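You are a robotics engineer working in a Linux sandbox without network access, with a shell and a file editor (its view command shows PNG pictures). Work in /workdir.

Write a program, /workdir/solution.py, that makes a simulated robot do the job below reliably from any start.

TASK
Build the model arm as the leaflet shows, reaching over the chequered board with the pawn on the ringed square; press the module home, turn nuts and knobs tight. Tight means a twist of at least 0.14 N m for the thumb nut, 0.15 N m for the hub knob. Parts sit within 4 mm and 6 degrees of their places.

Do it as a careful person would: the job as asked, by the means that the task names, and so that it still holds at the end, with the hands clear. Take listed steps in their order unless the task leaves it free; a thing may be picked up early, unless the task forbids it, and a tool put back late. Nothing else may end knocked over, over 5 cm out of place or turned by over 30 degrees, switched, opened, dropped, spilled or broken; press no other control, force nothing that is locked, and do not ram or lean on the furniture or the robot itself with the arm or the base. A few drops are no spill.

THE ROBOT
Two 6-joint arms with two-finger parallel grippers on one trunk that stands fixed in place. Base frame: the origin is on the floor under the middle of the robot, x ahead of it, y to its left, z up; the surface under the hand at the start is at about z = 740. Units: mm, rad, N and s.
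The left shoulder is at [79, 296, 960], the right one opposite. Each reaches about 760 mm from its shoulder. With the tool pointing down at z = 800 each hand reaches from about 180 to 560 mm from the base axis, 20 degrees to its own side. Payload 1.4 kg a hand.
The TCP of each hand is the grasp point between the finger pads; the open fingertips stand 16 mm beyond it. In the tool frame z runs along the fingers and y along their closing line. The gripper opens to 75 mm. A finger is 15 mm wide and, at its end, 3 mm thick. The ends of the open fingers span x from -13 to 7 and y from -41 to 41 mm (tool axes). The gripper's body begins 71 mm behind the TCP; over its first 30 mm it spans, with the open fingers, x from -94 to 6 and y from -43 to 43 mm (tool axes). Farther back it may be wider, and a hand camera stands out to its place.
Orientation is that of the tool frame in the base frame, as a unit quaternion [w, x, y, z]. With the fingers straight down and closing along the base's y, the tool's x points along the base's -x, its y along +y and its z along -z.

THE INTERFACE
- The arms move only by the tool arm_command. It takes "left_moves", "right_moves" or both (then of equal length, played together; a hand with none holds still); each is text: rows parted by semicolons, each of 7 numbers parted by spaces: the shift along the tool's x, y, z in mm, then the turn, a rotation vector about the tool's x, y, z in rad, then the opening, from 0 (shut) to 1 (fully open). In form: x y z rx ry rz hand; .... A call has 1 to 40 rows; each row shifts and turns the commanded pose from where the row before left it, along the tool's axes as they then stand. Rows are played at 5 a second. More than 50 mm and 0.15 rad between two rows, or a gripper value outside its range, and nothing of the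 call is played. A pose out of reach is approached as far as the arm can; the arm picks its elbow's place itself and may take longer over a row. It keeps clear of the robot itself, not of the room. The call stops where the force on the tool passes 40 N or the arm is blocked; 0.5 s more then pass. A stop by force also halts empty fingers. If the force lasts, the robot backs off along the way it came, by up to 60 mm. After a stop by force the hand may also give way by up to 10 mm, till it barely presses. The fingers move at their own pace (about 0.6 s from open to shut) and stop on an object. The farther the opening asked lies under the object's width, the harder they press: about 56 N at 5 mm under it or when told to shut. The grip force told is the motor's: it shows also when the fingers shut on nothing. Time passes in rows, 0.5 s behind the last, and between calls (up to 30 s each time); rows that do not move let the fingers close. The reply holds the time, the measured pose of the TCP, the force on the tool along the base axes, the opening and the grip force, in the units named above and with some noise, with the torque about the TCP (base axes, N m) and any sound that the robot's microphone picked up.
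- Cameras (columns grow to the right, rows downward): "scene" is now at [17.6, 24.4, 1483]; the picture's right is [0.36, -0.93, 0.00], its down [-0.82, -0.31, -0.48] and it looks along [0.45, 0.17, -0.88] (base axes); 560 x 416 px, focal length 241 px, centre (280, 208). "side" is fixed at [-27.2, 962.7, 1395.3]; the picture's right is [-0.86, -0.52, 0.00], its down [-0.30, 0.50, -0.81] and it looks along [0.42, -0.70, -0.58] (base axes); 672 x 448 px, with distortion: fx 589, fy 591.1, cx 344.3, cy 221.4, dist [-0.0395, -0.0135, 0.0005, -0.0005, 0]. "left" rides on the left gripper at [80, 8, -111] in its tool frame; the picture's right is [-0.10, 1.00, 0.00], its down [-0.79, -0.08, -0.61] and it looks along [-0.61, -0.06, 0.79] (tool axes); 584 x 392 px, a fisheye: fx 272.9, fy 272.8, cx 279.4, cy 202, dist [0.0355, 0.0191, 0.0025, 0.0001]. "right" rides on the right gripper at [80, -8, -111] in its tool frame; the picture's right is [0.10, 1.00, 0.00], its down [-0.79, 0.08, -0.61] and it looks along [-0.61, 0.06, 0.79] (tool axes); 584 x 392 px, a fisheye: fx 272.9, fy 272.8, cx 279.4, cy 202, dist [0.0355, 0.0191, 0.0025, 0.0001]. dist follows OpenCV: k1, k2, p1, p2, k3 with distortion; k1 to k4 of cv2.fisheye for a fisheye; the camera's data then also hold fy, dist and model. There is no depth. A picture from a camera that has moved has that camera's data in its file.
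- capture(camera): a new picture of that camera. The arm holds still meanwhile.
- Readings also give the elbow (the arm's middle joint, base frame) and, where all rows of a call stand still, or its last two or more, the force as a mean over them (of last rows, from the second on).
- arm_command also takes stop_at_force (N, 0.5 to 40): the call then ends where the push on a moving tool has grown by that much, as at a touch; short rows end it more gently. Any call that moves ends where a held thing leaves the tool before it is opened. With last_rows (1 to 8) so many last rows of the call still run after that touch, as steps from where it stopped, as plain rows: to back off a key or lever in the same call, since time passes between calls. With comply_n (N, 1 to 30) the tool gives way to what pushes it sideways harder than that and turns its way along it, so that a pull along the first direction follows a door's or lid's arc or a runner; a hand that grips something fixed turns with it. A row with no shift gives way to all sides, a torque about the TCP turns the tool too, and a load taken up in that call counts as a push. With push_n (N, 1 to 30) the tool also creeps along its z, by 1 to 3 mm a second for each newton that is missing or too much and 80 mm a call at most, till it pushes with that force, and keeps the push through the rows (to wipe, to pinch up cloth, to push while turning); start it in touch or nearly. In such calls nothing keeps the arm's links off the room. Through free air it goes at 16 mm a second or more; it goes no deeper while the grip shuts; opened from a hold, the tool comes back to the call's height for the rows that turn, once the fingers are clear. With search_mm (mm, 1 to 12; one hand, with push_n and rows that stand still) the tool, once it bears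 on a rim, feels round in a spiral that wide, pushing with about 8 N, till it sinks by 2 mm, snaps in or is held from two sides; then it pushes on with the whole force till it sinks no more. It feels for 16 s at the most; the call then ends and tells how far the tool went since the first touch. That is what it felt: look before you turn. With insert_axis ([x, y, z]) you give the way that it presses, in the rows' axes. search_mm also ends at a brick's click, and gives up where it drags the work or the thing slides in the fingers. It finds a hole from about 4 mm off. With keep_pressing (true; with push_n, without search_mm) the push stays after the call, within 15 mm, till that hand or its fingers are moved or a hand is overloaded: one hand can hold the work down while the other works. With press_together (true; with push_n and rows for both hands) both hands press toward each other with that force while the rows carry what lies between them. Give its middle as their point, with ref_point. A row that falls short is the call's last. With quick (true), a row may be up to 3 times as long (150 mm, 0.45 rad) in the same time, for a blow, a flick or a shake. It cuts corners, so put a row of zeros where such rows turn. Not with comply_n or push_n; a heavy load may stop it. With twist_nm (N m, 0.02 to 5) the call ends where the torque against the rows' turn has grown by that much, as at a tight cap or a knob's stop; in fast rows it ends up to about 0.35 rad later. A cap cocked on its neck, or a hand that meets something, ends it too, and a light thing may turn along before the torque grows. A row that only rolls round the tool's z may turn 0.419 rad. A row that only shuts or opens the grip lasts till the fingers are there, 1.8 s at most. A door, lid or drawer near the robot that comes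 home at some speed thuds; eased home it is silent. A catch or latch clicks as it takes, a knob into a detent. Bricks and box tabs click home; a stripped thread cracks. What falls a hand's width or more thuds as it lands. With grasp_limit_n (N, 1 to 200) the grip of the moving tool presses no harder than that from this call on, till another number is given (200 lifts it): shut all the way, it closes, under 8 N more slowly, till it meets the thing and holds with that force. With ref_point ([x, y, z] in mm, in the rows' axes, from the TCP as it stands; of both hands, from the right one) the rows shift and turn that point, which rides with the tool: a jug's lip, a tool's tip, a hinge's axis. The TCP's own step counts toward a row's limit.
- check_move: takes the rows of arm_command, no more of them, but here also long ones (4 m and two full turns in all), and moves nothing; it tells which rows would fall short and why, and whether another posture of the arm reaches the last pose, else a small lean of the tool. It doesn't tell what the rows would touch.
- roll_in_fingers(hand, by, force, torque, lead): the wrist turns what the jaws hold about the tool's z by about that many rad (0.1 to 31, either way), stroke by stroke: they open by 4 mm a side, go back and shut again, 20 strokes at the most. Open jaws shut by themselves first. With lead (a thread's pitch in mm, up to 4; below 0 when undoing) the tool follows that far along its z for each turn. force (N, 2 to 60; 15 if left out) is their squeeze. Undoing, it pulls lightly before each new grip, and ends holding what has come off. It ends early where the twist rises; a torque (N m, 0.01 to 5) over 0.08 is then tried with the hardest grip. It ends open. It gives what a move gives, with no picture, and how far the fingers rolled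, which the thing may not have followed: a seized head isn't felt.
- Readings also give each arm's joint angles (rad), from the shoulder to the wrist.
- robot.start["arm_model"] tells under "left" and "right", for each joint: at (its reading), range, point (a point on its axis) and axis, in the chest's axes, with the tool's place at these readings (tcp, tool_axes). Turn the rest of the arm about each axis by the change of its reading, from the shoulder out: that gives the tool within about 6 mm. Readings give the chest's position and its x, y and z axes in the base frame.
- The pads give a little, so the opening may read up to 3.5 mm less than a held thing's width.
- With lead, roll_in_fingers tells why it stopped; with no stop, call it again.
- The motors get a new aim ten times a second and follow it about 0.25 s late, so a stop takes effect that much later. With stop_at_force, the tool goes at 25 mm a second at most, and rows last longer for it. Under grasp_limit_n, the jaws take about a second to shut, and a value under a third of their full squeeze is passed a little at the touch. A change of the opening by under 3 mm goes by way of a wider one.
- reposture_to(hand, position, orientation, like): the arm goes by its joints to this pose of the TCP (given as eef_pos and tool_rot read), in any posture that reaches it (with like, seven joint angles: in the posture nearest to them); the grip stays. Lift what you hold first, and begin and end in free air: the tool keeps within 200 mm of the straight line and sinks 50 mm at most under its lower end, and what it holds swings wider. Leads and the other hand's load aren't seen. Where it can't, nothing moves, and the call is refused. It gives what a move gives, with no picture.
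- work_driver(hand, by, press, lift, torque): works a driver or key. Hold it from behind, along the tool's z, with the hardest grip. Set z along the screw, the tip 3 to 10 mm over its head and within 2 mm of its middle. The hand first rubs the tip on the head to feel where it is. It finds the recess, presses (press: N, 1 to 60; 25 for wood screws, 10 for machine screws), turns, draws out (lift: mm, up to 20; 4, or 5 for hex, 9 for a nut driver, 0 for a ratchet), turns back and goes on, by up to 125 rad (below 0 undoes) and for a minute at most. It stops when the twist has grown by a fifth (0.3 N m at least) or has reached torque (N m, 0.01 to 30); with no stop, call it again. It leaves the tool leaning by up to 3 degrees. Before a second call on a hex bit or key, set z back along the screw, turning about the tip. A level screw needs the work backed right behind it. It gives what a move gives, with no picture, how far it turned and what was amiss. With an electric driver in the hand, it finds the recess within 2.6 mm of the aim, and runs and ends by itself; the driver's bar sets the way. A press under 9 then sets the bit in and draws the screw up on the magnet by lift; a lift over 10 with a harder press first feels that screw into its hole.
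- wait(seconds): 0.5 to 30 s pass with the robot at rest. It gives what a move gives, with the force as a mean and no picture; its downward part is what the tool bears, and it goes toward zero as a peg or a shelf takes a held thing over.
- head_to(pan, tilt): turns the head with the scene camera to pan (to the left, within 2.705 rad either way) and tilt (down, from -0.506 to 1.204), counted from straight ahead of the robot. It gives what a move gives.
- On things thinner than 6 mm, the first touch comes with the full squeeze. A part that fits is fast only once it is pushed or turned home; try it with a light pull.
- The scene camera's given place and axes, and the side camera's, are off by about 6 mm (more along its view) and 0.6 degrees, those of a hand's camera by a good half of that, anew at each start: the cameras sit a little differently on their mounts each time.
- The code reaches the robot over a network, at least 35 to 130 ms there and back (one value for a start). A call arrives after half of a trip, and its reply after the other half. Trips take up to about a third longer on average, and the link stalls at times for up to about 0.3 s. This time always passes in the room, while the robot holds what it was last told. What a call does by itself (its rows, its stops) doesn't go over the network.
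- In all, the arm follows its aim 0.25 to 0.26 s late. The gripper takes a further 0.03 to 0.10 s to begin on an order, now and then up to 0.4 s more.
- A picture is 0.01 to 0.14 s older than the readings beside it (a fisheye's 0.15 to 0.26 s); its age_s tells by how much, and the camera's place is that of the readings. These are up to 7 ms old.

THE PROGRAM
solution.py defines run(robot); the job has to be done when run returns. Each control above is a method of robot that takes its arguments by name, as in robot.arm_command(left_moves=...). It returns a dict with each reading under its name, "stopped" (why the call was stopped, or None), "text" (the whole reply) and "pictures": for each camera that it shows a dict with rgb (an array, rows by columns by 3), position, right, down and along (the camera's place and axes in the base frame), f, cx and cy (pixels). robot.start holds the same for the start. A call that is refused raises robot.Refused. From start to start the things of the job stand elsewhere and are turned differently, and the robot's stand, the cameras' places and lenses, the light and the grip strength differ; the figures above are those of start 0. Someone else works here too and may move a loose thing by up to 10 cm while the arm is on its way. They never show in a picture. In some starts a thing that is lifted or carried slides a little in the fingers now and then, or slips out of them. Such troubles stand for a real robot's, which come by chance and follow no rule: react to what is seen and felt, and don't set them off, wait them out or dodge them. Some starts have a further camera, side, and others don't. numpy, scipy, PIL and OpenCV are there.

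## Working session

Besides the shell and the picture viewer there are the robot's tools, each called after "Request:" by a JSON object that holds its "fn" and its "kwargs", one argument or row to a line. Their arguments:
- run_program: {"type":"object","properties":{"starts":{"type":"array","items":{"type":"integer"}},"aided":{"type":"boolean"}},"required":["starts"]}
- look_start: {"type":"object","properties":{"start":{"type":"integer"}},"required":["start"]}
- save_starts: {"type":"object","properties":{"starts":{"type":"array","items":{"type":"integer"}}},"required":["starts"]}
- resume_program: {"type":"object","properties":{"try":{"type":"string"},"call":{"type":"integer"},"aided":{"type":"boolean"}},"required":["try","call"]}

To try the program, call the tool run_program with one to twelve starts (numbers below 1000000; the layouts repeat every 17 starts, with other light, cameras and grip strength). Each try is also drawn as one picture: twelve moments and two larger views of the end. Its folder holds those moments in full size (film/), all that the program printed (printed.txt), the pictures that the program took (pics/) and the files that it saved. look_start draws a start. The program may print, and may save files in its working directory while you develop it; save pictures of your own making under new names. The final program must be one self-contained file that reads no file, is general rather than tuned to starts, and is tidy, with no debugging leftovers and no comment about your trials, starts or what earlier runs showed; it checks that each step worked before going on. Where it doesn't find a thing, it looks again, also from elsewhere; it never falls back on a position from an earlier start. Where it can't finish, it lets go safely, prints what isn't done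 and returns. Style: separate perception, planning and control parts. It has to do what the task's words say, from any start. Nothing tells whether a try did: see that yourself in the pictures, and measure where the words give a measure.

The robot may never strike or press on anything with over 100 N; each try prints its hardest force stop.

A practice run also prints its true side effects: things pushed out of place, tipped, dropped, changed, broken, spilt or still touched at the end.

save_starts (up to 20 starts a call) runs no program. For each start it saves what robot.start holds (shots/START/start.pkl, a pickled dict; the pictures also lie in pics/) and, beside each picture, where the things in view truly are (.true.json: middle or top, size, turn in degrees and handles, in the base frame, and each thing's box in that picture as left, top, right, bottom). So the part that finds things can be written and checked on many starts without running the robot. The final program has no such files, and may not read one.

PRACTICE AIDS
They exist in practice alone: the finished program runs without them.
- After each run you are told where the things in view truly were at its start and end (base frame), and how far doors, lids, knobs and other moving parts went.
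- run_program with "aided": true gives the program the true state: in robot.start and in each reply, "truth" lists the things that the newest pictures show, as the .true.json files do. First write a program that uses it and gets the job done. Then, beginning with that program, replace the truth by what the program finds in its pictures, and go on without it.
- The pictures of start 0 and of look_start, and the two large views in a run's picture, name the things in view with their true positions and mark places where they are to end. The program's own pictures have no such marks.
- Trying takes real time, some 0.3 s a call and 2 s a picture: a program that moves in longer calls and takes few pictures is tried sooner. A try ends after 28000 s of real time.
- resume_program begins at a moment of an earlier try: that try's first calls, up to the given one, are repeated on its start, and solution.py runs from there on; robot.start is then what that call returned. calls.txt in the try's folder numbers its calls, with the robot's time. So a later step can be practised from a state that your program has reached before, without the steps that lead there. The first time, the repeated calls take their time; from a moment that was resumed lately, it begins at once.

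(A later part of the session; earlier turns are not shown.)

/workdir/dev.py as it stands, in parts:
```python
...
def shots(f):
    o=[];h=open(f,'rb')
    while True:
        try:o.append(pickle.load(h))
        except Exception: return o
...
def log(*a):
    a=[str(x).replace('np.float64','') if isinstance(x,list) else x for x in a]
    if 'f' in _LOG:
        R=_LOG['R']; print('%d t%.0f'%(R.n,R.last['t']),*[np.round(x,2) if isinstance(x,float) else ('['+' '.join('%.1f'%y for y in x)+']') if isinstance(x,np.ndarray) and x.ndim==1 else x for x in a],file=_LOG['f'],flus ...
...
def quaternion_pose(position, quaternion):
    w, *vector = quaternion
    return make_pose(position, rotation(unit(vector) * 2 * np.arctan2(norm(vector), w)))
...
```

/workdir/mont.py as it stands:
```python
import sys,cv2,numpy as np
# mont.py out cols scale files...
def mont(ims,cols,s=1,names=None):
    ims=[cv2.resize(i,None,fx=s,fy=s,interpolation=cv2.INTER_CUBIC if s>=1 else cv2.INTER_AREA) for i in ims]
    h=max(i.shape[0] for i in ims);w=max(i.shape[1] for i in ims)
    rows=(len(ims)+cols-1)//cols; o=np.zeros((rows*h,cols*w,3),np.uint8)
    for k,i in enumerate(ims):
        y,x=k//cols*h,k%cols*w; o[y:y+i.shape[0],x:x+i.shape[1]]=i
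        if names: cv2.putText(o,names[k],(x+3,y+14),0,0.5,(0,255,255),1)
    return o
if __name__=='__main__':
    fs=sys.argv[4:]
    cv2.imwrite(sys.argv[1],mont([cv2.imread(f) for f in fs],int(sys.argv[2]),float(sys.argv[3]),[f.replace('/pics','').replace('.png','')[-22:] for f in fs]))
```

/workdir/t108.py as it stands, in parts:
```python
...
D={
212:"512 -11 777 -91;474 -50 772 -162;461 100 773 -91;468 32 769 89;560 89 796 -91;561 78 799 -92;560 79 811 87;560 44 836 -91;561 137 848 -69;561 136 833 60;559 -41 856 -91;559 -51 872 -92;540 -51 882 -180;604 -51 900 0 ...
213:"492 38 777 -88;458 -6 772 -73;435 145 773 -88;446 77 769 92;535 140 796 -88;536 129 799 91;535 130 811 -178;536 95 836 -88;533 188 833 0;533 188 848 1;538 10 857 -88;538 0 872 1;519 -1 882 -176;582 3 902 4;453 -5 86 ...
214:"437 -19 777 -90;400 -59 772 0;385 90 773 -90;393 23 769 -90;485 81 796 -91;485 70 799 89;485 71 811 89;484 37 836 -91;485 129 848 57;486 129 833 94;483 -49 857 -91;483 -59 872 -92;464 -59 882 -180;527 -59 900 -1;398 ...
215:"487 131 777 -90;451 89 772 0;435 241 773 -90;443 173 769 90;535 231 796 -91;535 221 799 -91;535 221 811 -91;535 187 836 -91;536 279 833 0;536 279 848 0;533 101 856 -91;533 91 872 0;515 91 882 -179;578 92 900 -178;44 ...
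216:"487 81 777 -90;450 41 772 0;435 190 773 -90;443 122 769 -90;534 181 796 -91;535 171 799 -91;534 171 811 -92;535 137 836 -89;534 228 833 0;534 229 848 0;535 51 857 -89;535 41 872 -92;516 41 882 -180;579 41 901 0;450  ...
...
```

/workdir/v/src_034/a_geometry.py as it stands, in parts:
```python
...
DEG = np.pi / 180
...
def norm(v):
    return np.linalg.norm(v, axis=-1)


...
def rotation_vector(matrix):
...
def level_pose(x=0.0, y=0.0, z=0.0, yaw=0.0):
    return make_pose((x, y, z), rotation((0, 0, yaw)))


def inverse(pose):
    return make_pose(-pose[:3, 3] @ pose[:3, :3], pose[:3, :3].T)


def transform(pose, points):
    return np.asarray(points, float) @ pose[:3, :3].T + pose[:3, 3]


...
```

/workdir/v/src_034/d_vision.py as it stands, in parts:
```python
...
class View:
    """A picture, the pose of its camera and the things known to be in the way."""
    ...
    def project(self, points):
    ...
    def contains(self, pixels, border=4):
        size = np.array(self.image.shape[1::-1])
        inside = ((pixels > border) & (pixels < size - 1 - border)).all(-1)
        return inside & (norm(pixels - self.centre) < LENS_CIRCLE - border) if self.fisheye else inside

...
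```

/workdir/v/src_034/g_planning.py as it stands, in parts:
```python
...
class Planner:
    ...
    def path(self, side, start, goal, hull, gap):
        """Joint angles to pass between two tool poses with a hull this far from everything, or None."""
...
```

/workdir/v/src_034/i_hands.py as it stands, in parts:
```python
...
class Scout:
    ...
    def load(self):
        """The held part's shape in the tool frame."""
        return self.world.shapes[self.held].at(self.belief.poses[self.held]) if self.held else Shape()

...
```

```bash
cd /workdir; cat > t110.py <<'EOF'
from t108 import *
def ends(D,run,point,half,share,name,front=False):
  ims=[];names=[]
  for s,t in D.items():
    r=np.array(t.split(';')[0].split(),float); B=level_pose(*r[:2],740,r[3]*DEG); p=transform(B,point)
    fs=sorted(glob.glob('runs/%s_start%d/pics/*[te].json'%(run,s)),key=lambda f:int(os.path.basename(f).split('_')[0])); n=int(os.path.basename(fs[-1]).split('_')[0]); best=None
    for f in fs:
        if 'scene' in f or 'side' in f or not share[0]*n<int(os.path.basename(f).split('_')[0])<=share[1]*n: continue
        v=View(dict(json.load(open(f)),rgb=np.zeros((392,584,3)))); u=v.project(p); d=norm(v.eye-p); h=273*half/d
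        if v.contains(u,h*.6) and (u[1]<190-h*.3 or abs(u[0]-280)>90+h*.5) and (best is None or d<best[0]): best=d,f,u,h
    if best is None: continue
    d,f,u,h=best; v=View(dict(json.load(open(f)),rgb=cv2.imread(f[:-4]+'png')[...,::-1])); k=200/h
    im=cv2.warpAffine(v.image,np.array([[k,0,200-k*u[0]],[0,k,200-k*u[1]]]),(400,400),flags=cv2.INTER_CUBIC)
    ims.append((255*(im.clip(0,255)/255)**.7).astype(np.uint8)[...,::-1]); names.append('%d %s'%(s,os.path.basename(f)[:-5]))
  cv2.imwrite(name,mont(ims,4,1,names))
if __name__=='__main__':
  ends(D,'034',(-60,10,70),130,(.85,1),'v/end034a.png')
  ends(D,'034',(-95,0,50),95,(.45,.8),'v/end034b.png')
  ends(D,'034',(40,25,150),105,(.98,1),'v/end034c.png')
EOF
python t110.py
```

```text
(no output)
```

View /workdir/v/end034a.png

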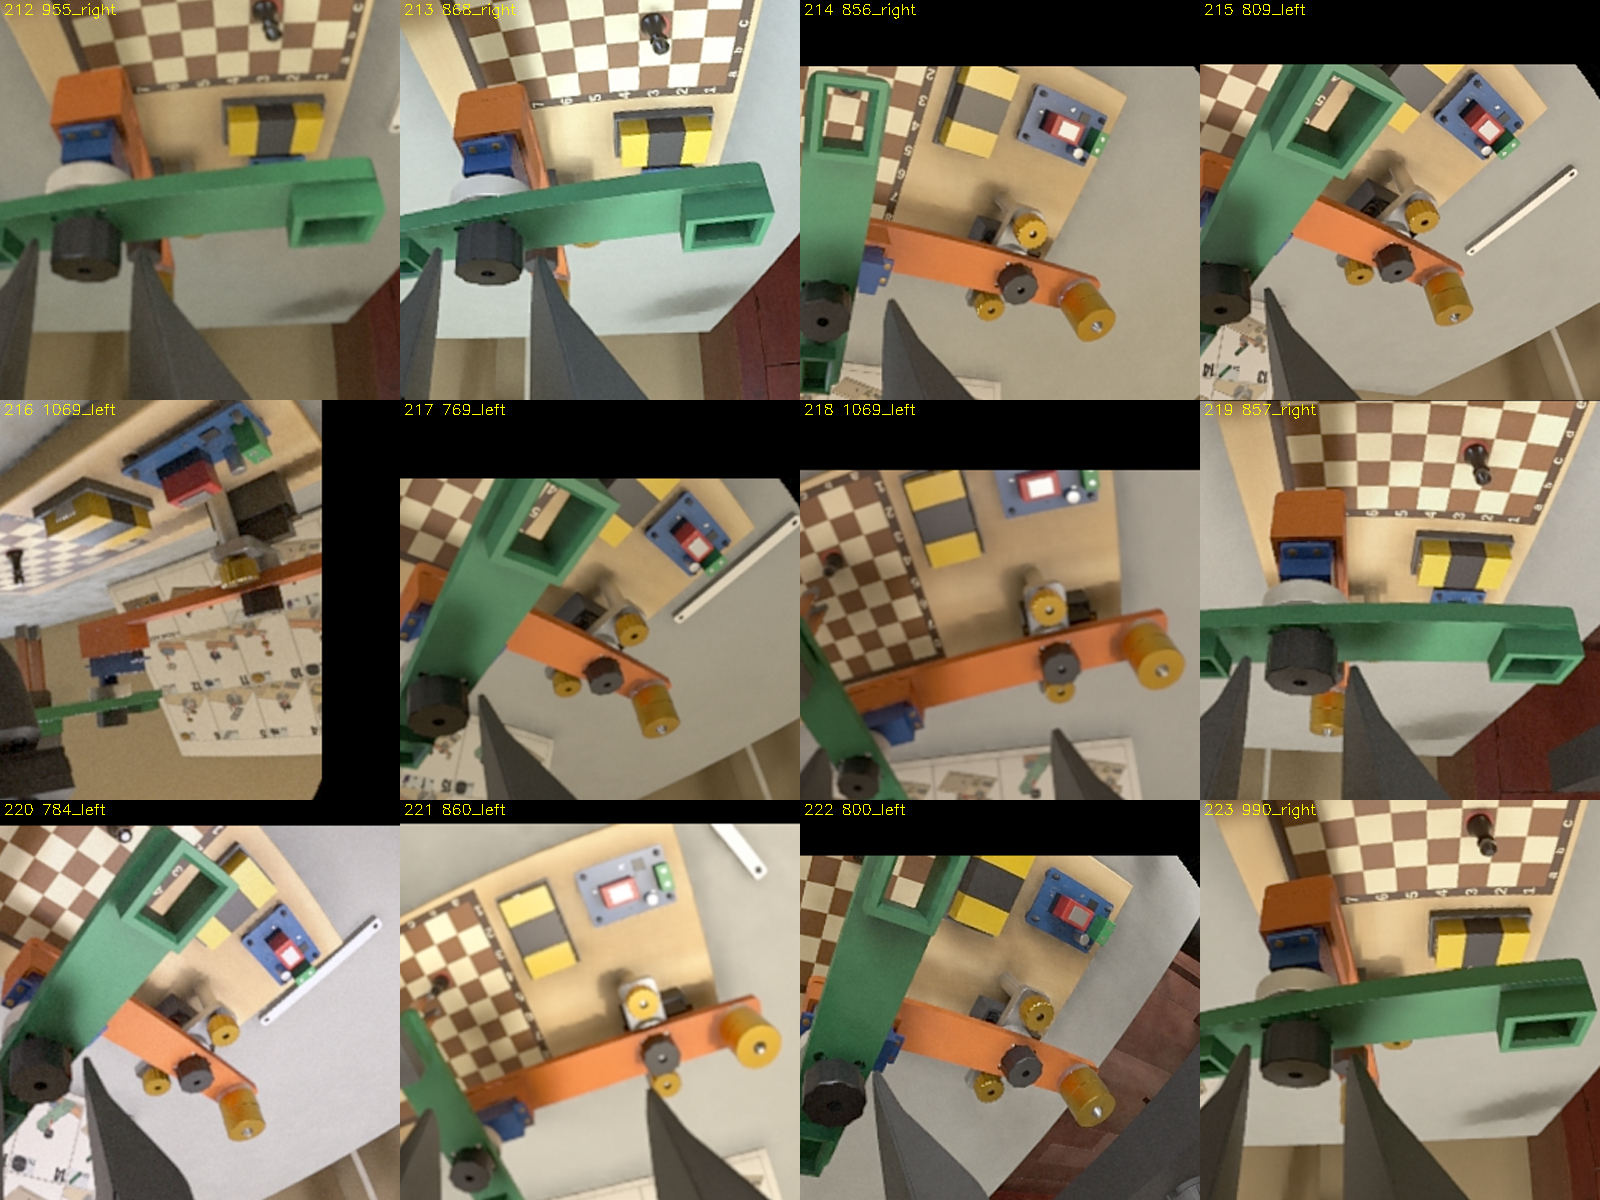

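View /workdir/v/end034b.png

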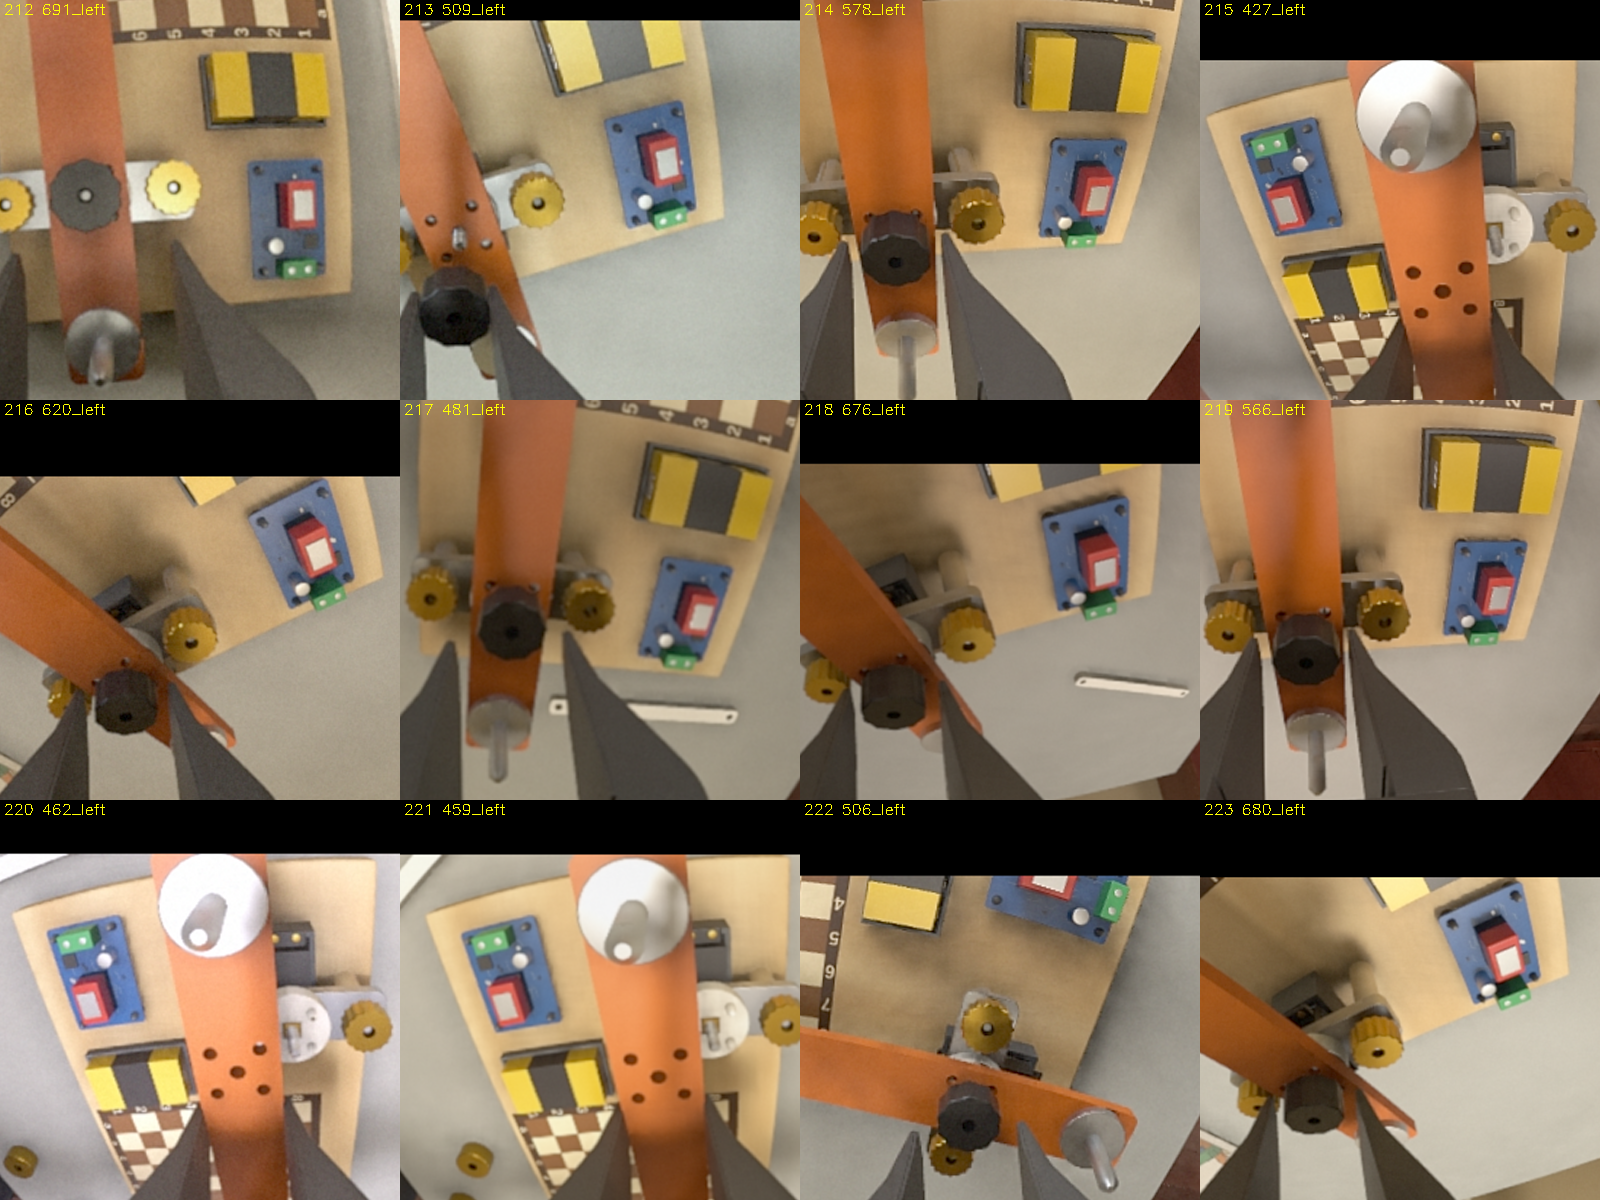

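View /workdir/v/end034c.png

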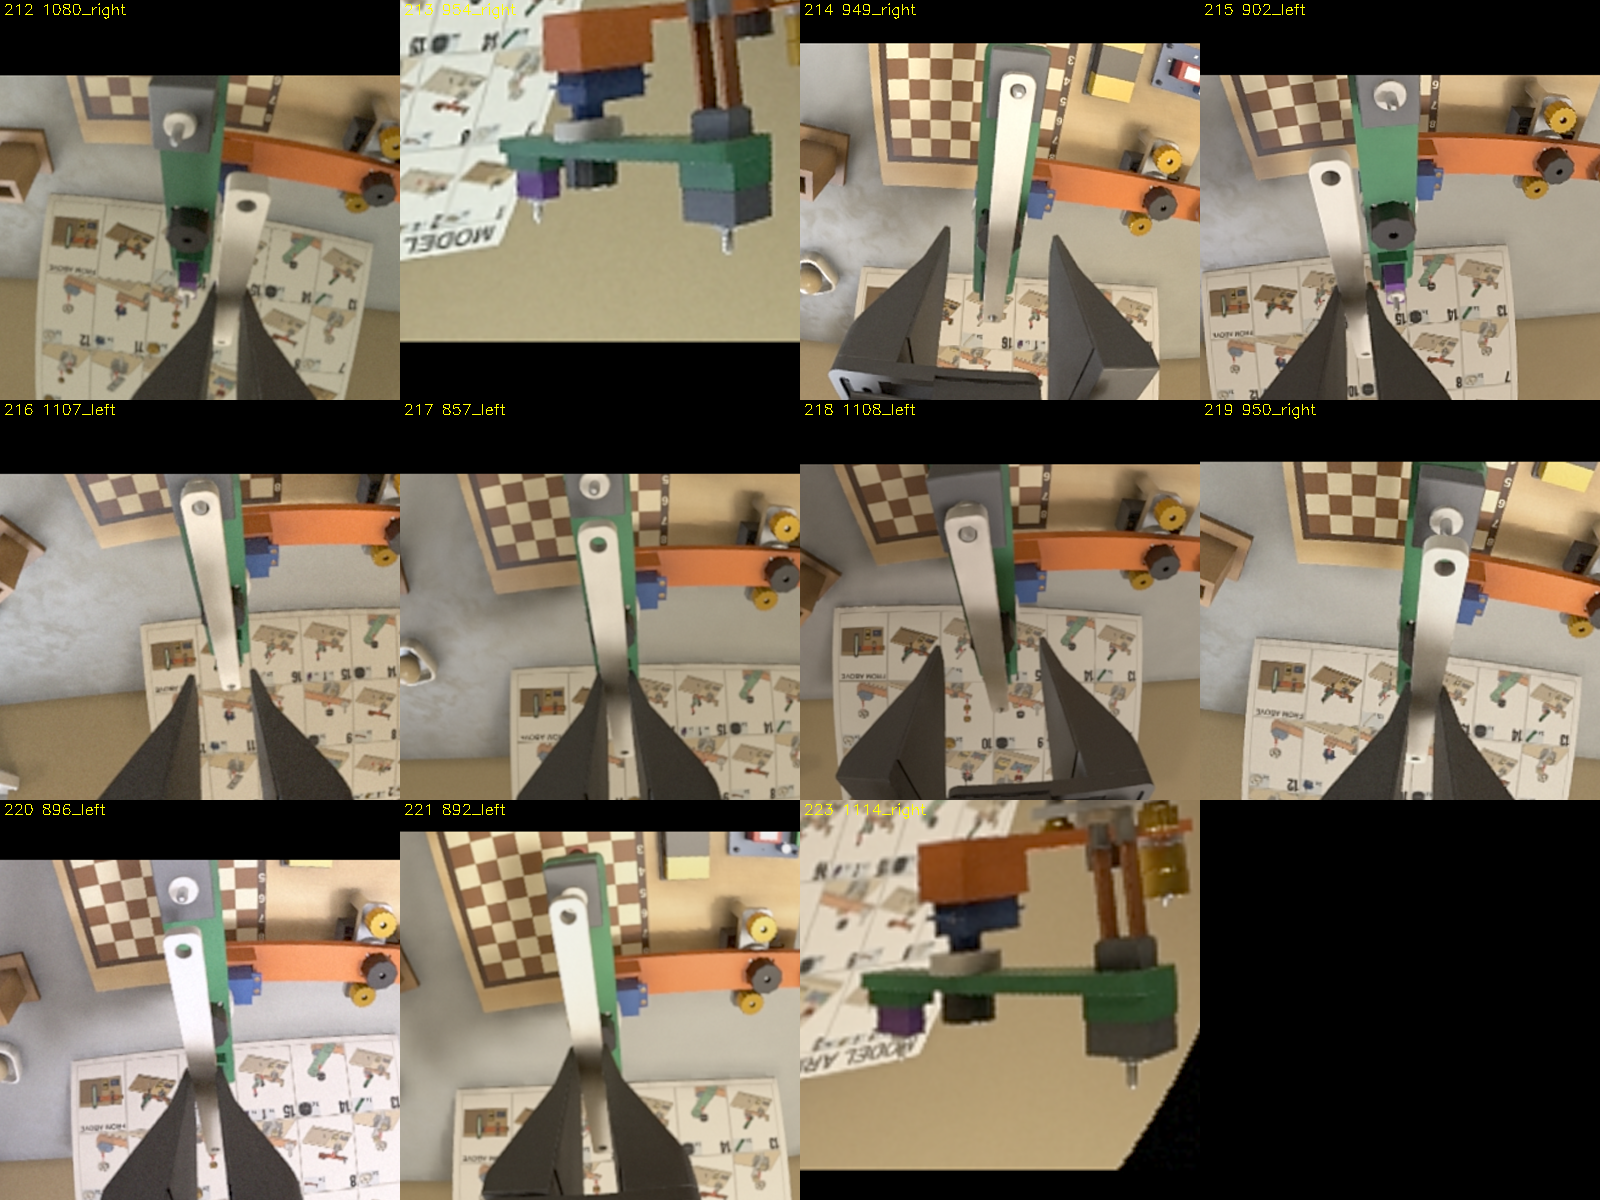

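```bash
cd /workdir; cat > t111.py <<'EOF'
from dev import *
for d in sorted(glob.glob('runs/031_start*')):
    R=shots(d+'/rec.pkl'); T=[c['reply']['truth'] for c in R if c.get('reply') and c['reply'].get('truth')]
    last={}
    for t in T[-30:]:
        for x in t:
            n=x['name']+('2' if x['name']=='servo horn' and x['centre'][2]>850 else ''); last[n]=(x['centre'][2],x.get('tilt'))
    print(d[-3:],[(n,last.get(n)) for n in ('shoulder servo','upper arm','elbow servo','servo horn2','forearm','finger servo','model gripper')])
    prev=None; groups=[]; lastk=-99
    for k,c in enumerate(R):
        r=c.get('reply') or {}
        kw=c.get('kw') or c.get('args') or {}
        if c['name']=='arm_command' and 'twist_nm' in kw:
            side='left' if 'left_moves' in kw else 'right'
            if float(kw[side+'_moves'].split()[-1])==0:
                A,B=(quaternion_pose(x[side+'_eef_pos'],x[side+'_tool_rot']) for x in (prev,r)); a=-rotation_vector(B@inverse(A))[2]; a=a if a>-.5 else a+2*np.pi
                if k-lastk>16: groups.append([])
                lastk=k; groups[-1].append((a,'torque grew' in str(r['stopped']),r[side+'_torque'][2]))
        if 'left_eef_pos' in r: prev=r
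    print('    ',[(round(sum(x[0] for x in g)/2/np.pi,1),[x[2] for x in g if x[1]]) for g in groups])
EOF
python t111.py | sed 's/np.float64//g'
```

```text
170 [('shoulder servo', (796.0, 0)), ('upper arm', (836.0, 0)), ('elbow servo', (857.0, 0)), ('servo horn2', (872.0, 0)), ('forearm', (882.0, 0)), ('finger servo', (900.0, 0)), ('model gripper', (867.0, 0))]
     [((6.4), [-0.08, -0.02]), ((6.0), [-0.01, -0.01]), ((6.1), [-0.09, -0.05]), ((6.1), [-0.11, 0.02])]
171 [('shoulder servo', (796.0, 0)), ('upper arm', (836.0, 0)), ('elbow servo', (857.0, 1)), ('servo horn2', (872.0, 1)), ('forearm', (882.0, 1)), ('finger servo', (900.0, 1)), ('model gripper', (867.0, 1))]
     [((6.4), [-0.1, -0.06]), ((6.0), [0.0, -0.03]), ((6.1), [-0.13, -0.07]), ((6.1), [-0.18, -0.03])]
172 [('shoulder servo', (796.0, 0)), ('upper arm', (836.0, 0)), ('elbow servo', (856.0, 0)), ('servo horn2', (872.0, 0)), ('forearm', (882.0, 0)), ('finger servo', (900.0, 0)), ('model gripper', (867.0, 0))]
     [((6.3), [-0.13, -0.05]), ((6.1), [-0.01, 0.01]), ((6.0), [-0.06, -0.09]), ((6.1), [-0.01, -0.18])]
173 [('shoulder servo', (796.0, 0)), ('upper arm', (836.0, 0)), ('elbow servo', (857.0, 0)), ('servo horn2', (872.0, 0)), ('forearm', (882.0, 0)), ('finger servo', (900.0, 0)), ('model gripper', (867.0, 0))]
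     [((6.4), [-0.06, -0.02]), ((6.0), [0.03, 0.05]), ((6.1), [-0.14, -0.1]), ((6.1), [-0.19, -0.09])]
174 [('shoulder servo', (796.0, 0)), ('upper arm', (836.0, 0)), ('elbow servo', (857.0, 1)), ('servo horn2', (872.0, 1)), ('forearm', (882.0, 1)), ('finger servo', (901.0, 1)), ('model gripper', (866.0, 1))]
     [((6.4), [-0.09, -0.11]), ((6.0), [0.01, 0.02]), ((6.1), [-0.03, -0.05]), ((6.1), [-0.18, 0.05])]
175 [('shoulder servo', (750.0, 90)), ('upper arm', (763.0, 0)), ('elbow servo', (776.0, 0)), ('servo horn2', None), ('forearm', (749.0, 0)), ('finger servo', (758.0, 0)), ('model gripper', (799.0, 0))]
     []
176 [('shoulder servo', (796.0, 0)), ('upper arm', (836.0, 0)), ('elbow servo', (857.0, 0)), ('servo horn2', (872.0, 0)), ('forearm', (882.0, 0)), ('finger servo', (900.0, 0)), ('model gripper', (867.0, 0))]
     [((6.3), [0.02, -0.08]), ((6.1), [-0.07, -0.07]), ((6.0), [-0.17, -0.03]), ((6.1), [-0.17, -0.15])]
177 [('shoulder servo', (796.0, 0)), ('upper arm', (836.0, 0)), ('elbow servo', (857.0, 2)), ('servo horn2', (872.0, 2)), ('forearm', (882.0, 2)), ('finger servo', (902.0, 2)), ('model gripper', (865.0, 2))]
     [((6.4), [-0.01, -0.05]), ((6.0), [-0.02, 0.06]), ((6.1), [-0.21, 0.01]), ((6.1), [-0.14, -0.09])]
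180 [('shoulder servo', (796.0, 0)), ('upper arm', (836.0, 0)), ('elbow servo', (857.0, 2)), ('servo horn2', (872.0, 2)), ('forearm', (882.0, 2)), ('finger servo', (902.0, 2)), ('model gripper', (865.0, 2))]
     [((6.3), [-0.08, -0.08]), ((6.0), [-0.02, -0.04]), ((6.1), [-0.09, -0.05]), ((6.1), [-0.05, -0.2])]
181 [('shoulder servo', (796.0, 0)), ('upper arm', (836.0, 0)), ('elbow servo', (857.0, 1)), ('servo horn2', (872.0, 1)), ('forearm', (882.0, 1)), ('finger servo', (901.0, 1)), ('model gripper', (867.0, 1))]
     [((6.4), [-0.15, -0.03]), ((6.1), [-0.01, 0.03]), ((6.1), [-0.07, -0.05]), ((6.1), [-0.18, -0.11])]
182 [('shoulder servo', (796.0, 0)), ('upper arm', (836.0, 0)), ('elbow servo', (857.0, 2)), ('servo horn2', (872.0, 2)), ('forearm', (882.0, 2)), ('finger servo', (902.0, 2)), ('model gripper', (865.0, 2))]
     [((6.3), [-0.08, -0.07]), ((6.0), [-0.01, -0.05]), ((6.0), [-0.06, -0.15]), ((6.1), [-0.02, -0.16])]
183 [('shoulder servo', (796.0, 0)), ('upper arm', (836.0, 0)), ('elbow servo', (857.0, 1)), ('servo horn2', (872.0, 1)), ('forearm', (882.0, 1)), ('finger servo', (901.0, 1)), ('model gripper', (866.0, 1))]
     [((6.4), [-0.04, -0.1]), ((6.1), [-0.02, 0.09]), ((6.1), [-0.06, -0.04]), ((6.1), [-0.17, -0.23])]
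```

```bash
cd /workdir; for d in runs/031_start* runs/030_start*; do echo "--- $d"; awk '/== pawn/{f=1} /== battery/{f=0} f' $d/log.txt | grep -E "== pawn|truth pawn|misfit|line|touch|SETBACK" | cut -c1-130; done | head -210
```

```text
--- runs/031_start170
86 t151 == pawn  [('left', (0.0), (0, 0, 'y', 9, 10, 0.0, 0.0, 0.0), 0)]
95 t167    truth pawn err [0.4 0.5 -0.9 -0.0] in board [56.6 -41.0 60.0] yaw -11.0 tilt 1 board [446.0, 176.0] -88.0
97 t170   line [-0.9 1.1 5.4 0.3 0.3 0.1] -0.91
98 t170   line [1.0 -0.0 5.0 0.1 0.0 -0.1] 0.0
99 t171   line [1.1 -0.5 3.0 -0.0 -0.2 -0.2] -0.39
100 t172   line [-0.0 0.2 1.6 0.1 -0.0 -0.2] 0.71
101 t173   touch [0.4 0.1 -0.4 -0.1 -0.1 -0.0] 1.99
105 t177  misfit True [0.7 -0.0 0.0]
105 t177    truth pawn err [0.1 -0.2 0.5 -0.0] in board [39.7 -37.4 32.0] yaw -11.0 tilt 0 board [446.0, 176.0] -88.0
--- runs/031_start171
69 t115 == pawn  [('left', (0.1), (0, 0, 'y', 9, 10, 0.0, 0.0, 0.0), 0)]
79 t143    truth pawn err [0.6 -0.3 0.0 0.0] in board [52.7 -40.1 60.0] yaw 115.0 tilt 0 board [462.0, 173.0] -1.0
81 t146   line [-1.7 0.7 4.7 0.0 0.4 0.2] -0.81
82 t147   line [1.6 -0.2 4.2 -0.2 -0.3 0.2] -0.77
83 t148   line [0.9 -0.3 4.2 -0.1 -0.3 0.1] -1.12
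84 t149   line [-0.1 0.3 3.3 -0.1 0.0 0.1] -0.13
85 t150   touch [2.5 -1.0 1.4 -0.2 -0.5 0.1] 0.2
86 t151   touch [2.1 -0.6 -1.1 -0.2 -0.4 0.1] 0.49
90 t154  misfit True [3.2 -0.0 0.0]
90 t154    truth pawn err [0.5 -0.7 0.5 0.0] in board [42.7 -37.3 32.0] yaw 115.0 tilt 0 board [462.0, 173.0] -1.0
92 t158  misfit True [3.3 -0.0 0.0]
92 t158    truth pawn err [0.6 -0.6 0.5 0.0] in board [42.7 -37.3 32.0] yaw 115.0 tilt 0 board [462.0, 173.0] -1.0
94 t162  misfit True [3.3 -0.0 0.0]
94 t162    truth pawn err [0.6 -0.6 0.5 0.0] in board [42.7 -37.3 32.0] yaw 115.0 tilt 0 board [462.0, 173.0] -1.0
94 t162 SETBACK pawn the part does not sit right
96 t164 == pawn  [('left', (0.0), (0, 0, 'y', 9, 10, 0.0, 0.0, 0.0), 0)]
105 t179    truth pawn err [0.2 0.4 -0.0 0.0] in board [55.7 -41.0 59.0] yaw -126.0 tilt 1 board [462.0, 173.0] -1.0
107 t182   line [-2.5 1.2 4.8 0.1 0.7 0.3] -1.03
108 t183   line [-0.2 0.5 3.4 0.0 -0.1 0.2] -0.89
109 t184   touch [3.4 -0.7 0.8 -0.2 -0.8 0.0] -0.55
113 t188    truth pawn err [0.0 -0.2 -0.7 0.0] in board [53.7 -41.1 59.0] yaw -125.0 tilt 1 board [462.0, 173.0] -1.0
115 t190   line [-2.0 0.9 6.4 0.1 0.5 -0.1] 0.0
116 t191   line [2.3 -1.2 6.3 -0.3 -0.5 -0.1] 1.29
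117 t192   line [0.3 0.8 2.8 0.3 -0.1 -0.0] -0.22
118 t193   touch [1.7 -0.6 -0.2 -0.3 -0.5 -0.1] -0.13
122 t197  misfit True [2.9 0.0 0.0]
122 t197    truth pawn err [0.2 0.0 0.5 0.0] in board [42.7 -38.3 32.0] yaw -125.0 tilt 0 board [462.0, 173.0] -1.0
122 t197 SETBACK pawn forced
124 t200 == pawn  [('left', (0.7), (0, 0, 'y', 9, 10, 0.0, 0.0, 0.0), 0)]
133 t213    truth pawn err [0.4 -0.2 -0.4 0.0] in board [53.7 -41.1 59.0] yaw -35.0 tilt 2 board [462.0, 173.0] -1.0
135 t216   line [-1.7 0.7 4.7 0.0 0.2 0.1] -0.62
136 t216   line [0.5 -0.2 6.4 -0.1 -0.1 0.1] -0.2
137 t218   line [2.8 -0.7 6.6 -0.3 -0.6 0.1] -0.4
138 t219   line [0.4 -0.2 2.9 -0.0 -0.2 -0.0] 0.01
139 t220   touch [0.8 -0.5 -0.2 -0.1 -0.3 0.1] 1.09
143 t223  misfit True [2.3 -0.0 0.0]
143 t223    truth pawn err [-0.5 -0.3 0.5 0.0] in board [42.7 -38.3 32.0] yaw -34.0 tilt 0 board [462.0, 173.0] -1.0
--- runs/031_start172
88 t158 == pawn  [('left', (0.0), (0, 0, 'y', 9, 10, 0.0, 0.0, 0.0), 0)]
99 t181    truth pawn err [-0.2 -0.2 -0.2 -0.0] in board [29.0 -29.0 51.0] yaw 20.0 tilt 1 board [490.0, 33.0] -92.0
101 t183   line [1.0 0.9 6.8 0.1 -0.2 0.2] 1.8
102 t184   line [-0.4 1.3 2.5 0.4 0.3 -0.1] -0.12
103 t185   line [0.7 0.3 2.3 -0.0 0.1 -0.1] 0.78
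104 t186   touch [1.5 -0.9 -0.1 -0.2 -0.2 -0.1] 2.53
108 t190  misfit True [2.9 0.0 0.0]
108 t190    truth pawn err [0.5 0.0 0.5 -0.0] in board [40.3 -35.6 32.0] yaw 20.0 tilt 0 board [490.0, 33.0] -92.0
110 t196  misfit True [2.9 -0.0 0.0]
110 t196    truth pawn err [0.5 0.1 0.5 -0.0] in board [40.3 -35.6 32.0] yaw 20.0 tilt 0 board [490.0, 33.0] -92.0
112 t199  misfit True [2.9 -0.0 0.0]
112 t199    truth pawn err [0.5 0.2 0.5 -0.0] in board [40.3 -35.6 32.0] yaw 20.0 tilt 0 board [490.0, 33.0] -92.0
112 t199 SETBACK pawn the part does not sit right
114 t202 == pawn  [('left', (0.0), (0, 0, 'y', 9, 10, 0.0, 0.0, 0.0), 0)]
123 t215    truth pawn err [-0.6 -1.1 -0.8 -0.0] in board [29.2 -33.0 42.0] yaw 20.0 tilt 1 board [490.0, 33.0] -92.0
125 t217   line [0.6 1.0 8.3 -0.0 -0.1 0.0] 0.8
126 t218   line [1.4 -0.8 7.7 -0.2 -0.4 0.0] -0.2
127 t220   line [-0.5 -0.6 3.3 -0.1 -0.2 -0.0] -0.38
128 t220   touch [0.7 -1.4 0.7 -0.3 -0.5 -0.0] -0.0
132 t225  misfit True [1.8 0.0 0.0]
132 t225    truth pawn err [0.3 0.7 0.5 -0.0] in board [41.3 -36.6 32.0] yaw 20.0 tilt 0 board [490.0, 33.0] -92.0
--- runs/031_start173
86 t160 == pawn  [('left', (0.0), (0, 0, 'y', 9, 10, 0.0, 0.0, 0.0), 0)]
96 t178    truth pawn err [0.9 0.4 0.2 -0.0] in board [52.7 -40.1 58.0] yaw -159.0 tilt 0 board [425.0, 174.0] -91.0
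98 t180   line [-0.8 0.1 6.5 0.1 0.0 0.2] -0.5
99 t182   line [-0.1 -0.2 4.3 0.1 -0.0 -0.2] 1.6
100 t183   line [0.5 -0.5 2.7 -0.0 -0.0 -0.1] 0.09
101 t184   touch [1.5 -1.1 -0.1 0.0 -0.1 -0.1] 3.6
105 t188  misfit True [2.1 -0.0 0.0]
105 t188    truth pawn err [0.7 0.1 0.5 -0.0] in board [41.7 -37.3 32.0] yaw -160.0 tilt 0 board [425.0, 174.0] -91.0
105 t188 SETBACK pawn forced
107 t191 == pawn  [('left', (0.0), (0, 0, 'y', 9, 10, 0.0, 0.0, 0.0), 0)]
116 t200    truth pawn err [0.5 0.1 0.1 -0.0] in board [50.7 -39.1 52.0] yaw -159.0 tilt 2 board [425.0, 174.0] -91.0
118 t202   line [0.8 -1.4 9.3 -0.3 -0.5 -0.2] 0.1
119 t203   line [-0.8 -0.0 5.4 -0.1 -0.0 -0.0] 1.21
120 t204   line [0.3 -0.0 3.0 0.1 0.1 -0.0] -0.02
121 t205   touch [1.9 -0.4 -0.3 -0.1 -0.2 0.1] 3.93
125 t209  misfit True [1.4 -0.0 0.0]
125 t209    truth pawn err [0.7 0.3 0.5 -0.0] in board [40.7 -37.3 32.0] yaw -159.0 tilt 0 board [425.0, 174.0] -91.0
--- runs/031_start174
55 t95 == pawn  [('right', (1.1), (0, 0, 'y', 9, 10, 0.0, 0.0, 0.0), 32)]
65 t121    truth pawn err [-0.4 -1.5 -0.5 -0.0] in board [40.6 -36.3 47.0] yaw -161.0 tilt 0 board [477.0, 163.0] -91.0
66 t123   line [-0.6 -0.5 7.2 -0.2 0.1 0.0] -0.02
67 t124   line [0.9 0.1 5.6 -0.1 -0.0 0.0] 0.65
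68 t125   line [1.2 1.6 3.5 0.0 -0.1 0.1] 1.13
69 t126   line [0.4 0.6 1.4 0.1 -0.1 0.1] 0.48
70 t127   touch [2.1 2.9 0.5 0.6 -0.7 0.1] 1.2
74 t130    truth pawn err [-0.6 -0.8 0.4 -0.0] in board [39.7 -38.3 39.0] yaw -160.0 tilt 0 board [477.0, 163.0] -91.0
75 t132   line [-0.9 -0.7 6.9 -0.1 0.2 0.3] -1.03
76 t132   line [-0.4 0.7 7.5 0.2 0.2 -0.2] 0.13
77 t133   line [2.1 2.9 8.1 0.7 -0.6 -0.1] -0.69
78 t134   line [1.2 1.6 4.4 0.5 -0.4 -0.1] -1.38
79 t135   line [-1.1 -0.6 0.1 -0.3 0.1 -0.1] 0.93
83 t139  misfit True [1.1 -0.0 0.0]
83 t139    truth pawn err [-0.0 -1.4 0.5 -0.0] in board [39.7 -38.3 32.0] yaw -161.0 tilt 0 board [477.0, 163.0] -91.0
--- runs/031_start175
245 t810 == pawn  [('left', (0.6), (0, 0, 'y', 9, 10, 0.0, 0.0, 0.0), -12)]
255 t830    truth pawn err [-0.3 -0.5 0.2 0.0] in board [25.2 -35.1 68.0] yaw 102.0 tilt 1 board [550.0, 35.0] -92.0
257 t832   line [0.3 -0.3 6.9 -0.0 -0.2 -0.1] -0.64
258 t834   line [0.2 -0.2 3.0 -0.0 -0.2 -0.0] 0.88
259 t835   touch [1.9 -2.4 0.4 -0.6 -0.4 -0.1] 1.67
263 t838    truth pawn err [-1.0 -0.8 0.2 0.0] in board [29.4 -39.0 58.0] yaw 102.0 tilt 1 board [550.0, 35.0] -92.0
265 t840   line [1.9 1.1 7.7 -0.1 -0.1 0.1] -0.32
266 t841   line [-0.2 -0.5 4.5 -0.1 -0.2 0.0] -0.67
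267 t842   line [-0.6 -0.3 3.1 -0.1 -0.2 0.1] 0.92
268 t843   touch [1.3 -0.5 -0.1 -0.2 -0.3 0.1] 1.97
272 t847  misfit True [2.1 0.0 0.0]
272 t847    truth pawn err [-0.3 0.2 0.5 0.0] in board [40.3 -35.6 32.0] yaw 102.0 tilt 0 board [550.0, 35.0] -92.0
--- runs/031_start176
52 t97 == pawn  [('right', (0.0), (0, 0, 'y', 9, 10, 0.0, 0.0, 0.0), 0)]
62 t117    truth pawn err [-0.8 1.0 -0.8 -0.0] in board [53.0 -28.0 48.0] yaw -173.0 tilt 1 board [437.0, 130.0] -90.0
64 t120   line [-1.8 -1.6 0.4 -0.5 0.4 -0.2] 0.25
68 t124  misfit True [4.3 0.0 0.0]
68 t124    truth pawn err [-0.4 -0.6 0.5 -0.0] in board [43.0 -40.0 32.0] yaw -173.0 tilt 0 board [437.0, 130.0] -90.0
70 t130  misfit True [4.3 0.0 0.0]
70 t130    truth pawn err [-0.5 -0.6 0.5 -0.0] in board [43.0 -40.0 32.0] yaw -173.0 tilt 0 board [437.0, 130.0] -90.0
72 t134  misfit True [4.3 -0.0 0.0]
72 t134    truth pawn err [-0.4 -0.6 0.5 -0.0] in board [43.0 -40.0 32.0] yaw -173.0 tilt 0 board [437.0, 130.0] -90.0
72 t134 SETBACK pawn the part does not sit right
74 t136 == pawn  [('left', (0.0), (0, 0, 'y', 9, 10, 0.0, 0.0, 0.0), 0)]
85 t157    truth pawn err [0.6 0.6 -1.1 -0.0] in board [51.0 -39.0 53.0] yaw 157.0 tilt 2 board [437.0, 130.0] -90.0
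87 t159   line [0.5 -1.5 8.3 0.0 -0.2 -0.2] -0.35
88 t160   line [-0.7 0.5 4.6 -0.0 -0.2 -0.1] 1.48
89 t161   line [0.0 0.5 4.0 -0.3 -0.1 0.0] 0.65
90 t162   touch [0.2 -0.4 -1.2 -0.1 -0.1 -0.1] 1.69
94 t166  misfit True [0.3 -0.0 0.0]
94 t166    truth pawn err [-0.2 -0.3 0.5 -0.0] in board [40.0 -38.0 32.0] yaw 157.0 tilt 0 board [437.0, 130.0] -90.0
--- runs/031_start177
85 t150 == pawn  [('right', (0.0), (0, 0, 'y', 9, 10, 0.0, 0.0, 0.0), 0)]
95 t166    truth pawn err [-1.1 0.9 -0.9 -0.0] in board [50.6 -27.7 49.0] yaw 50.0 tilt 1 board [463.0, 55.0] -87.0
97 t168   line [-1.7 0.3 6.2 -0.0 0.3 0.0] 0.06
98 t169   line [-1.1 -0.1 4.2 -0.1 0.4 -0.1] -0.38
99 t170   line [1.2 1.0 3.2 0.3 -0.3 -0.1] 0.4
100 t171   line [0.3 0.6 1.5 0.2 -0.2 0.0] -0.4
101 t172   touch [0.5 0.6 -1.1 -0.0 0.1 0.0] 0.49
105 t176  misfit True [4.1 0.0 0.0]
105 t176    truth pawn err [-0.3 -0.0 0.5 -0.0] in board [38.3 -34.0 32.0] yaw 50.0 tilt 0 board [463.0, 55.0] -87.0
107 t182  misfit True [4.1 0.0 0.0]
107 t182    truth pawn err [-0.3 0.0 0.5 -0.0] in board [38.3 -34.0 32.0] yaw 50.0 tilt 0 board [463.0, 55.0] -87.0
109 t186  misfit True [4.1 0.0 0.0]
109 t186    truth pawn err [-0.3 0.1 0.5 -0.0] in board [38.3 -34.0 32.0] yaw 50.0 tilt 0 board [463.0, 55.0] -87.0
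109 t186 SETBACK pawn the part does not sit right
111 t188 == pawn  [('left', (0.0), (0, 0, 'y', 9, 10, 0.0, 0.0, 0.0), 0)]
121 t208    truth pawn err [-0.8 -0.0 0.3 -0.0] in board [53.2 -35.8 56.0] yaw 79.0 tilt 2 board [463.0, 55.0] -87.0
124 t212   line [-0.3 -0.1 8.7 0.1 0.0 0.1] 0.13
125 t212   line [1.1 -0.7 7.6 -0.1 -0.1 -0.0] -0.64
126 t214   line [2.0 -1.6 5.0 -0.4 -0.5 0.1] 0.4
127 t214   line [-0.2 0.9 0.7 -0.0 0.2 -0.1] 0.05
131 t218  misfit True [1.5 0.0 0.0]
131 t218    truth pawn err [0.6 -0.0 0.5 -0.0] in board [40.1 -37.2 32.0] yaw 80.0 tilt 0 board [463.0, 55.0] -87.0
131 t218 SETBACK pawn forced
133 t221 == pawn  [('left', (0.0), (0, 0, 'y', 9, 10, 0.0, 0.0, 0.0), 0)]
143 t230    truth pawn err [-0.5 0.1 -0.0 -0.0] in board [52.2 -35.8 59.0] yaw 79.0 tilt 0 board [463.0, 55.0] -87.0
146 t234   line [0.1 -0.2 7.0 0.0 -0.0 0.3] -0.0
147 t235   line [-0.5 0.9 3.4 0.1 0.0 0.2] 0.29
148 t236   line [0.9 -0.4 2.4 -0.3 -0.3 -0.3] 0.31
149 t237   line [0.6 -0.3 2.1 -0.2 -0.3 -0.3] -0.3
150 t238   touch [0.8 -1.2 -0.3 -0.1 0.0 -0.1] -0.33
154 t242  misfit True [2.9 0.0 0.0]
154 t242    truth pawn err [0.1 -0.1 0.5 -0.0] in board [42.2 -36.3 32.0] yaw 80.0 tilt 0 board [463.0, 55.0] -87.0
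--- runs/031_start180
118 t214 == pawn  [('right', (0.0), (0, 0, 'y', 9, 10, 0.0, 0.0, 0.0), 0)]
127 t232    truth pawn err [-0.5 0.3 -0.8 -0.0] in board [52.0 -31.0 60.0] yaw -72.0 tilt 1 board [437.0, -20.0] -90.0
129 t234   line [-1.5 -1.0 5.0 -0.2 0.3 -0.2] -0.41
130 t235   line [-0.7 -0.2 3.6 -0.3 0.4 -0.2] -0.02
131 t236   touch [1.4 1.0 -0.3 0.2 -0.4 0.2] 2.1
135 t240  misfit True [1.7 0.0 0.0]
135 t240    truth pawn err [-0.3 -0.0 0.5 -0.0] in board [40.0 -36.0 32.0] yaw -72.0 tilt 0 board [437.0, -20.0] -90.0
--- runs/031_start181
52 t104 == pawn  [('left', (0.0), (0, 0, 'y', 9, 10, 0.0, 0.0, 0.0), 0)]
61 t120    truth pawn err [0.4 1.0 -0.1 0.0] in board [53.0 -39.0 59.0] yaw -36.0 tilt 1 board [487.0, 130.0] -90.0
63 t122   line [-1.4 -0.3 5.8 0.0 -0.0 -0.2] -0.6
64 t123   line [0.3 -0.5 6.4 -0.1 -0.2 -0.2] 0.19
65 t124   line [0.7 -0.2 2.8 0.1 0.1 0.1] -0.45
66 t126   touch [1.4 -0.7 0.3 -0.0 -0.1 -0.0] 2.44
70 t129  misfit True [2.2 0.0 0.0]
70 t129    truth pawn err [0.2 0.1 0.5 0.0] in board [42.0 -37.0 32.0] yaw -37.0 tilt 0 board [487.0, 130.0] -90.0
--- runs/031_start182
85 t158 == pawn  [('left', (0.0), (0, 0, 'y', 9, 10, 0.0, 0.0, 0.0), 0)]
94 t173    truth pawn err [-0.2 0.7 -0.0 0.0] in board [31.0 -29.0 48.0] yaw -168.0 tilt 2 board [487.0, 80.0] -90.0
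96 t175   line [-1.0 -0.1 6.0 0.2 0.3 -0.2] 0.13
97 t176   line [0.8 -1.2 5.1 -0.2 -0.2 -0.1] 0.3
98 t177   line [-1.0 -0.4 2.3 -0.1 -0.0 0.0] -0.5
99 t178   line [-1.1 0.0 1.7 -0.0 0.1 0.2] 0.36
100 t179   line [0.1 -0.2 1.5 -0.1 0.0 0.2] 0.16
101 t180   touch [0.1 0.1 -0.1 -0.0 0.1 0.2] 2.68
105 t184  misfit True [1.0 -0.0 0.0]
105 t184    truth pawn err [0.5 0.1 0.5 0.0] in board [41.0 -38.0 32.0] yaw -167.0 tilt 0 board [487.0, 80.0] -90.0
--- runs/031_start183
68 t130 == pawn  [('right', (0.0), (0, 0, 'y', 9, 10, 0.0, 0.0, 0.0), 0)]
79 t151    truth pawn err [-1.0 0.9 -0.3 0.0] in board [51.0 -26.0 48.0] yaw -30.0 tilt 1 board [437.0, 80.0] -90.0
81 t153   line [0.4 -0.1 6.5 -0.2 -0.2 -0.2] 1.0
82 t155   line [-1.2 1.0 3.8 0.0 0.3 -0.0] 0.3
83 t156   line [-1.3 0.1 0.8 -0.0 0.2 -0.0] 0.08
84 t157   line [-0.5 0.7 1.8 0.1 0.1 -0.0] -0.2
85 t158   touch [-0.6 0.2 -0.5 -0.0 0.3 0.0] 2.29
89 t162  misfit True [0.3 -0.0 0.0]
89 t162    truth pawn err [-0.3 -0.1 0.5 0.0] in board [40.0 -38.0 32.0] yaw -30.0 tilt 0 board [437.0, 80.0] -90.0
--- runs/030_start139
82 t169 == pawn  [('left', (0.0), (0, 0, 'y', 9, 10, 0.0, 0.0, 0.0), 0)]
91 t182    truth pawn err [0.8 0.5 0.4 0.0] in board [55.7 -40.0 60.0] yaw -157.0 tilt 1 board [425.0, 174.0] -91.0
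```

```bash
cd /workdir; cmp solution.py v/solution_034.py && echo same; ls runs | tail -2; sed -n 1,40p solution.py; grep -n "open(\|pickle\|truth\|imwrite\|start [0-9]" solution.py; cat runs/034_start*/printed.txt | grep -c Setback
```

```text
same
034_start222
034_start223
"""Builds the model arm kit on its chequered baseboard with a two-armed robot.

Lengths are in mm and angles in rad. A pose is a 4 x 4 matrix. The frame of a
part has its origin under the part's middle or hub, with z up.

The file has five parts: geometry, the kit, perception, planning and control.
"""
import contextlib
import itertools
from dataclasses import dataclass, field, replace
from functools import cache, cached_property

import cv2
import numpy as np
from scipy.spatial import ConvexHull

cv2.setNumThreads(1)

# =============================================================================
# Geometry
# =============================================================================

DEG = np.pi / 180
UP = np.array([0.0, 0.0, 1.0])


def norm(v):
    return np.linalg.norm(v, axis=-1)


def unit(v):
    v = np.asarray(v, float)
    return v / (norm(v)[..., None] + 1e-12)


def wrap(angle, period=2 * np.pi):
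    return (angle + period / 2) % period - period / 2


def rotation(vector):
13
```

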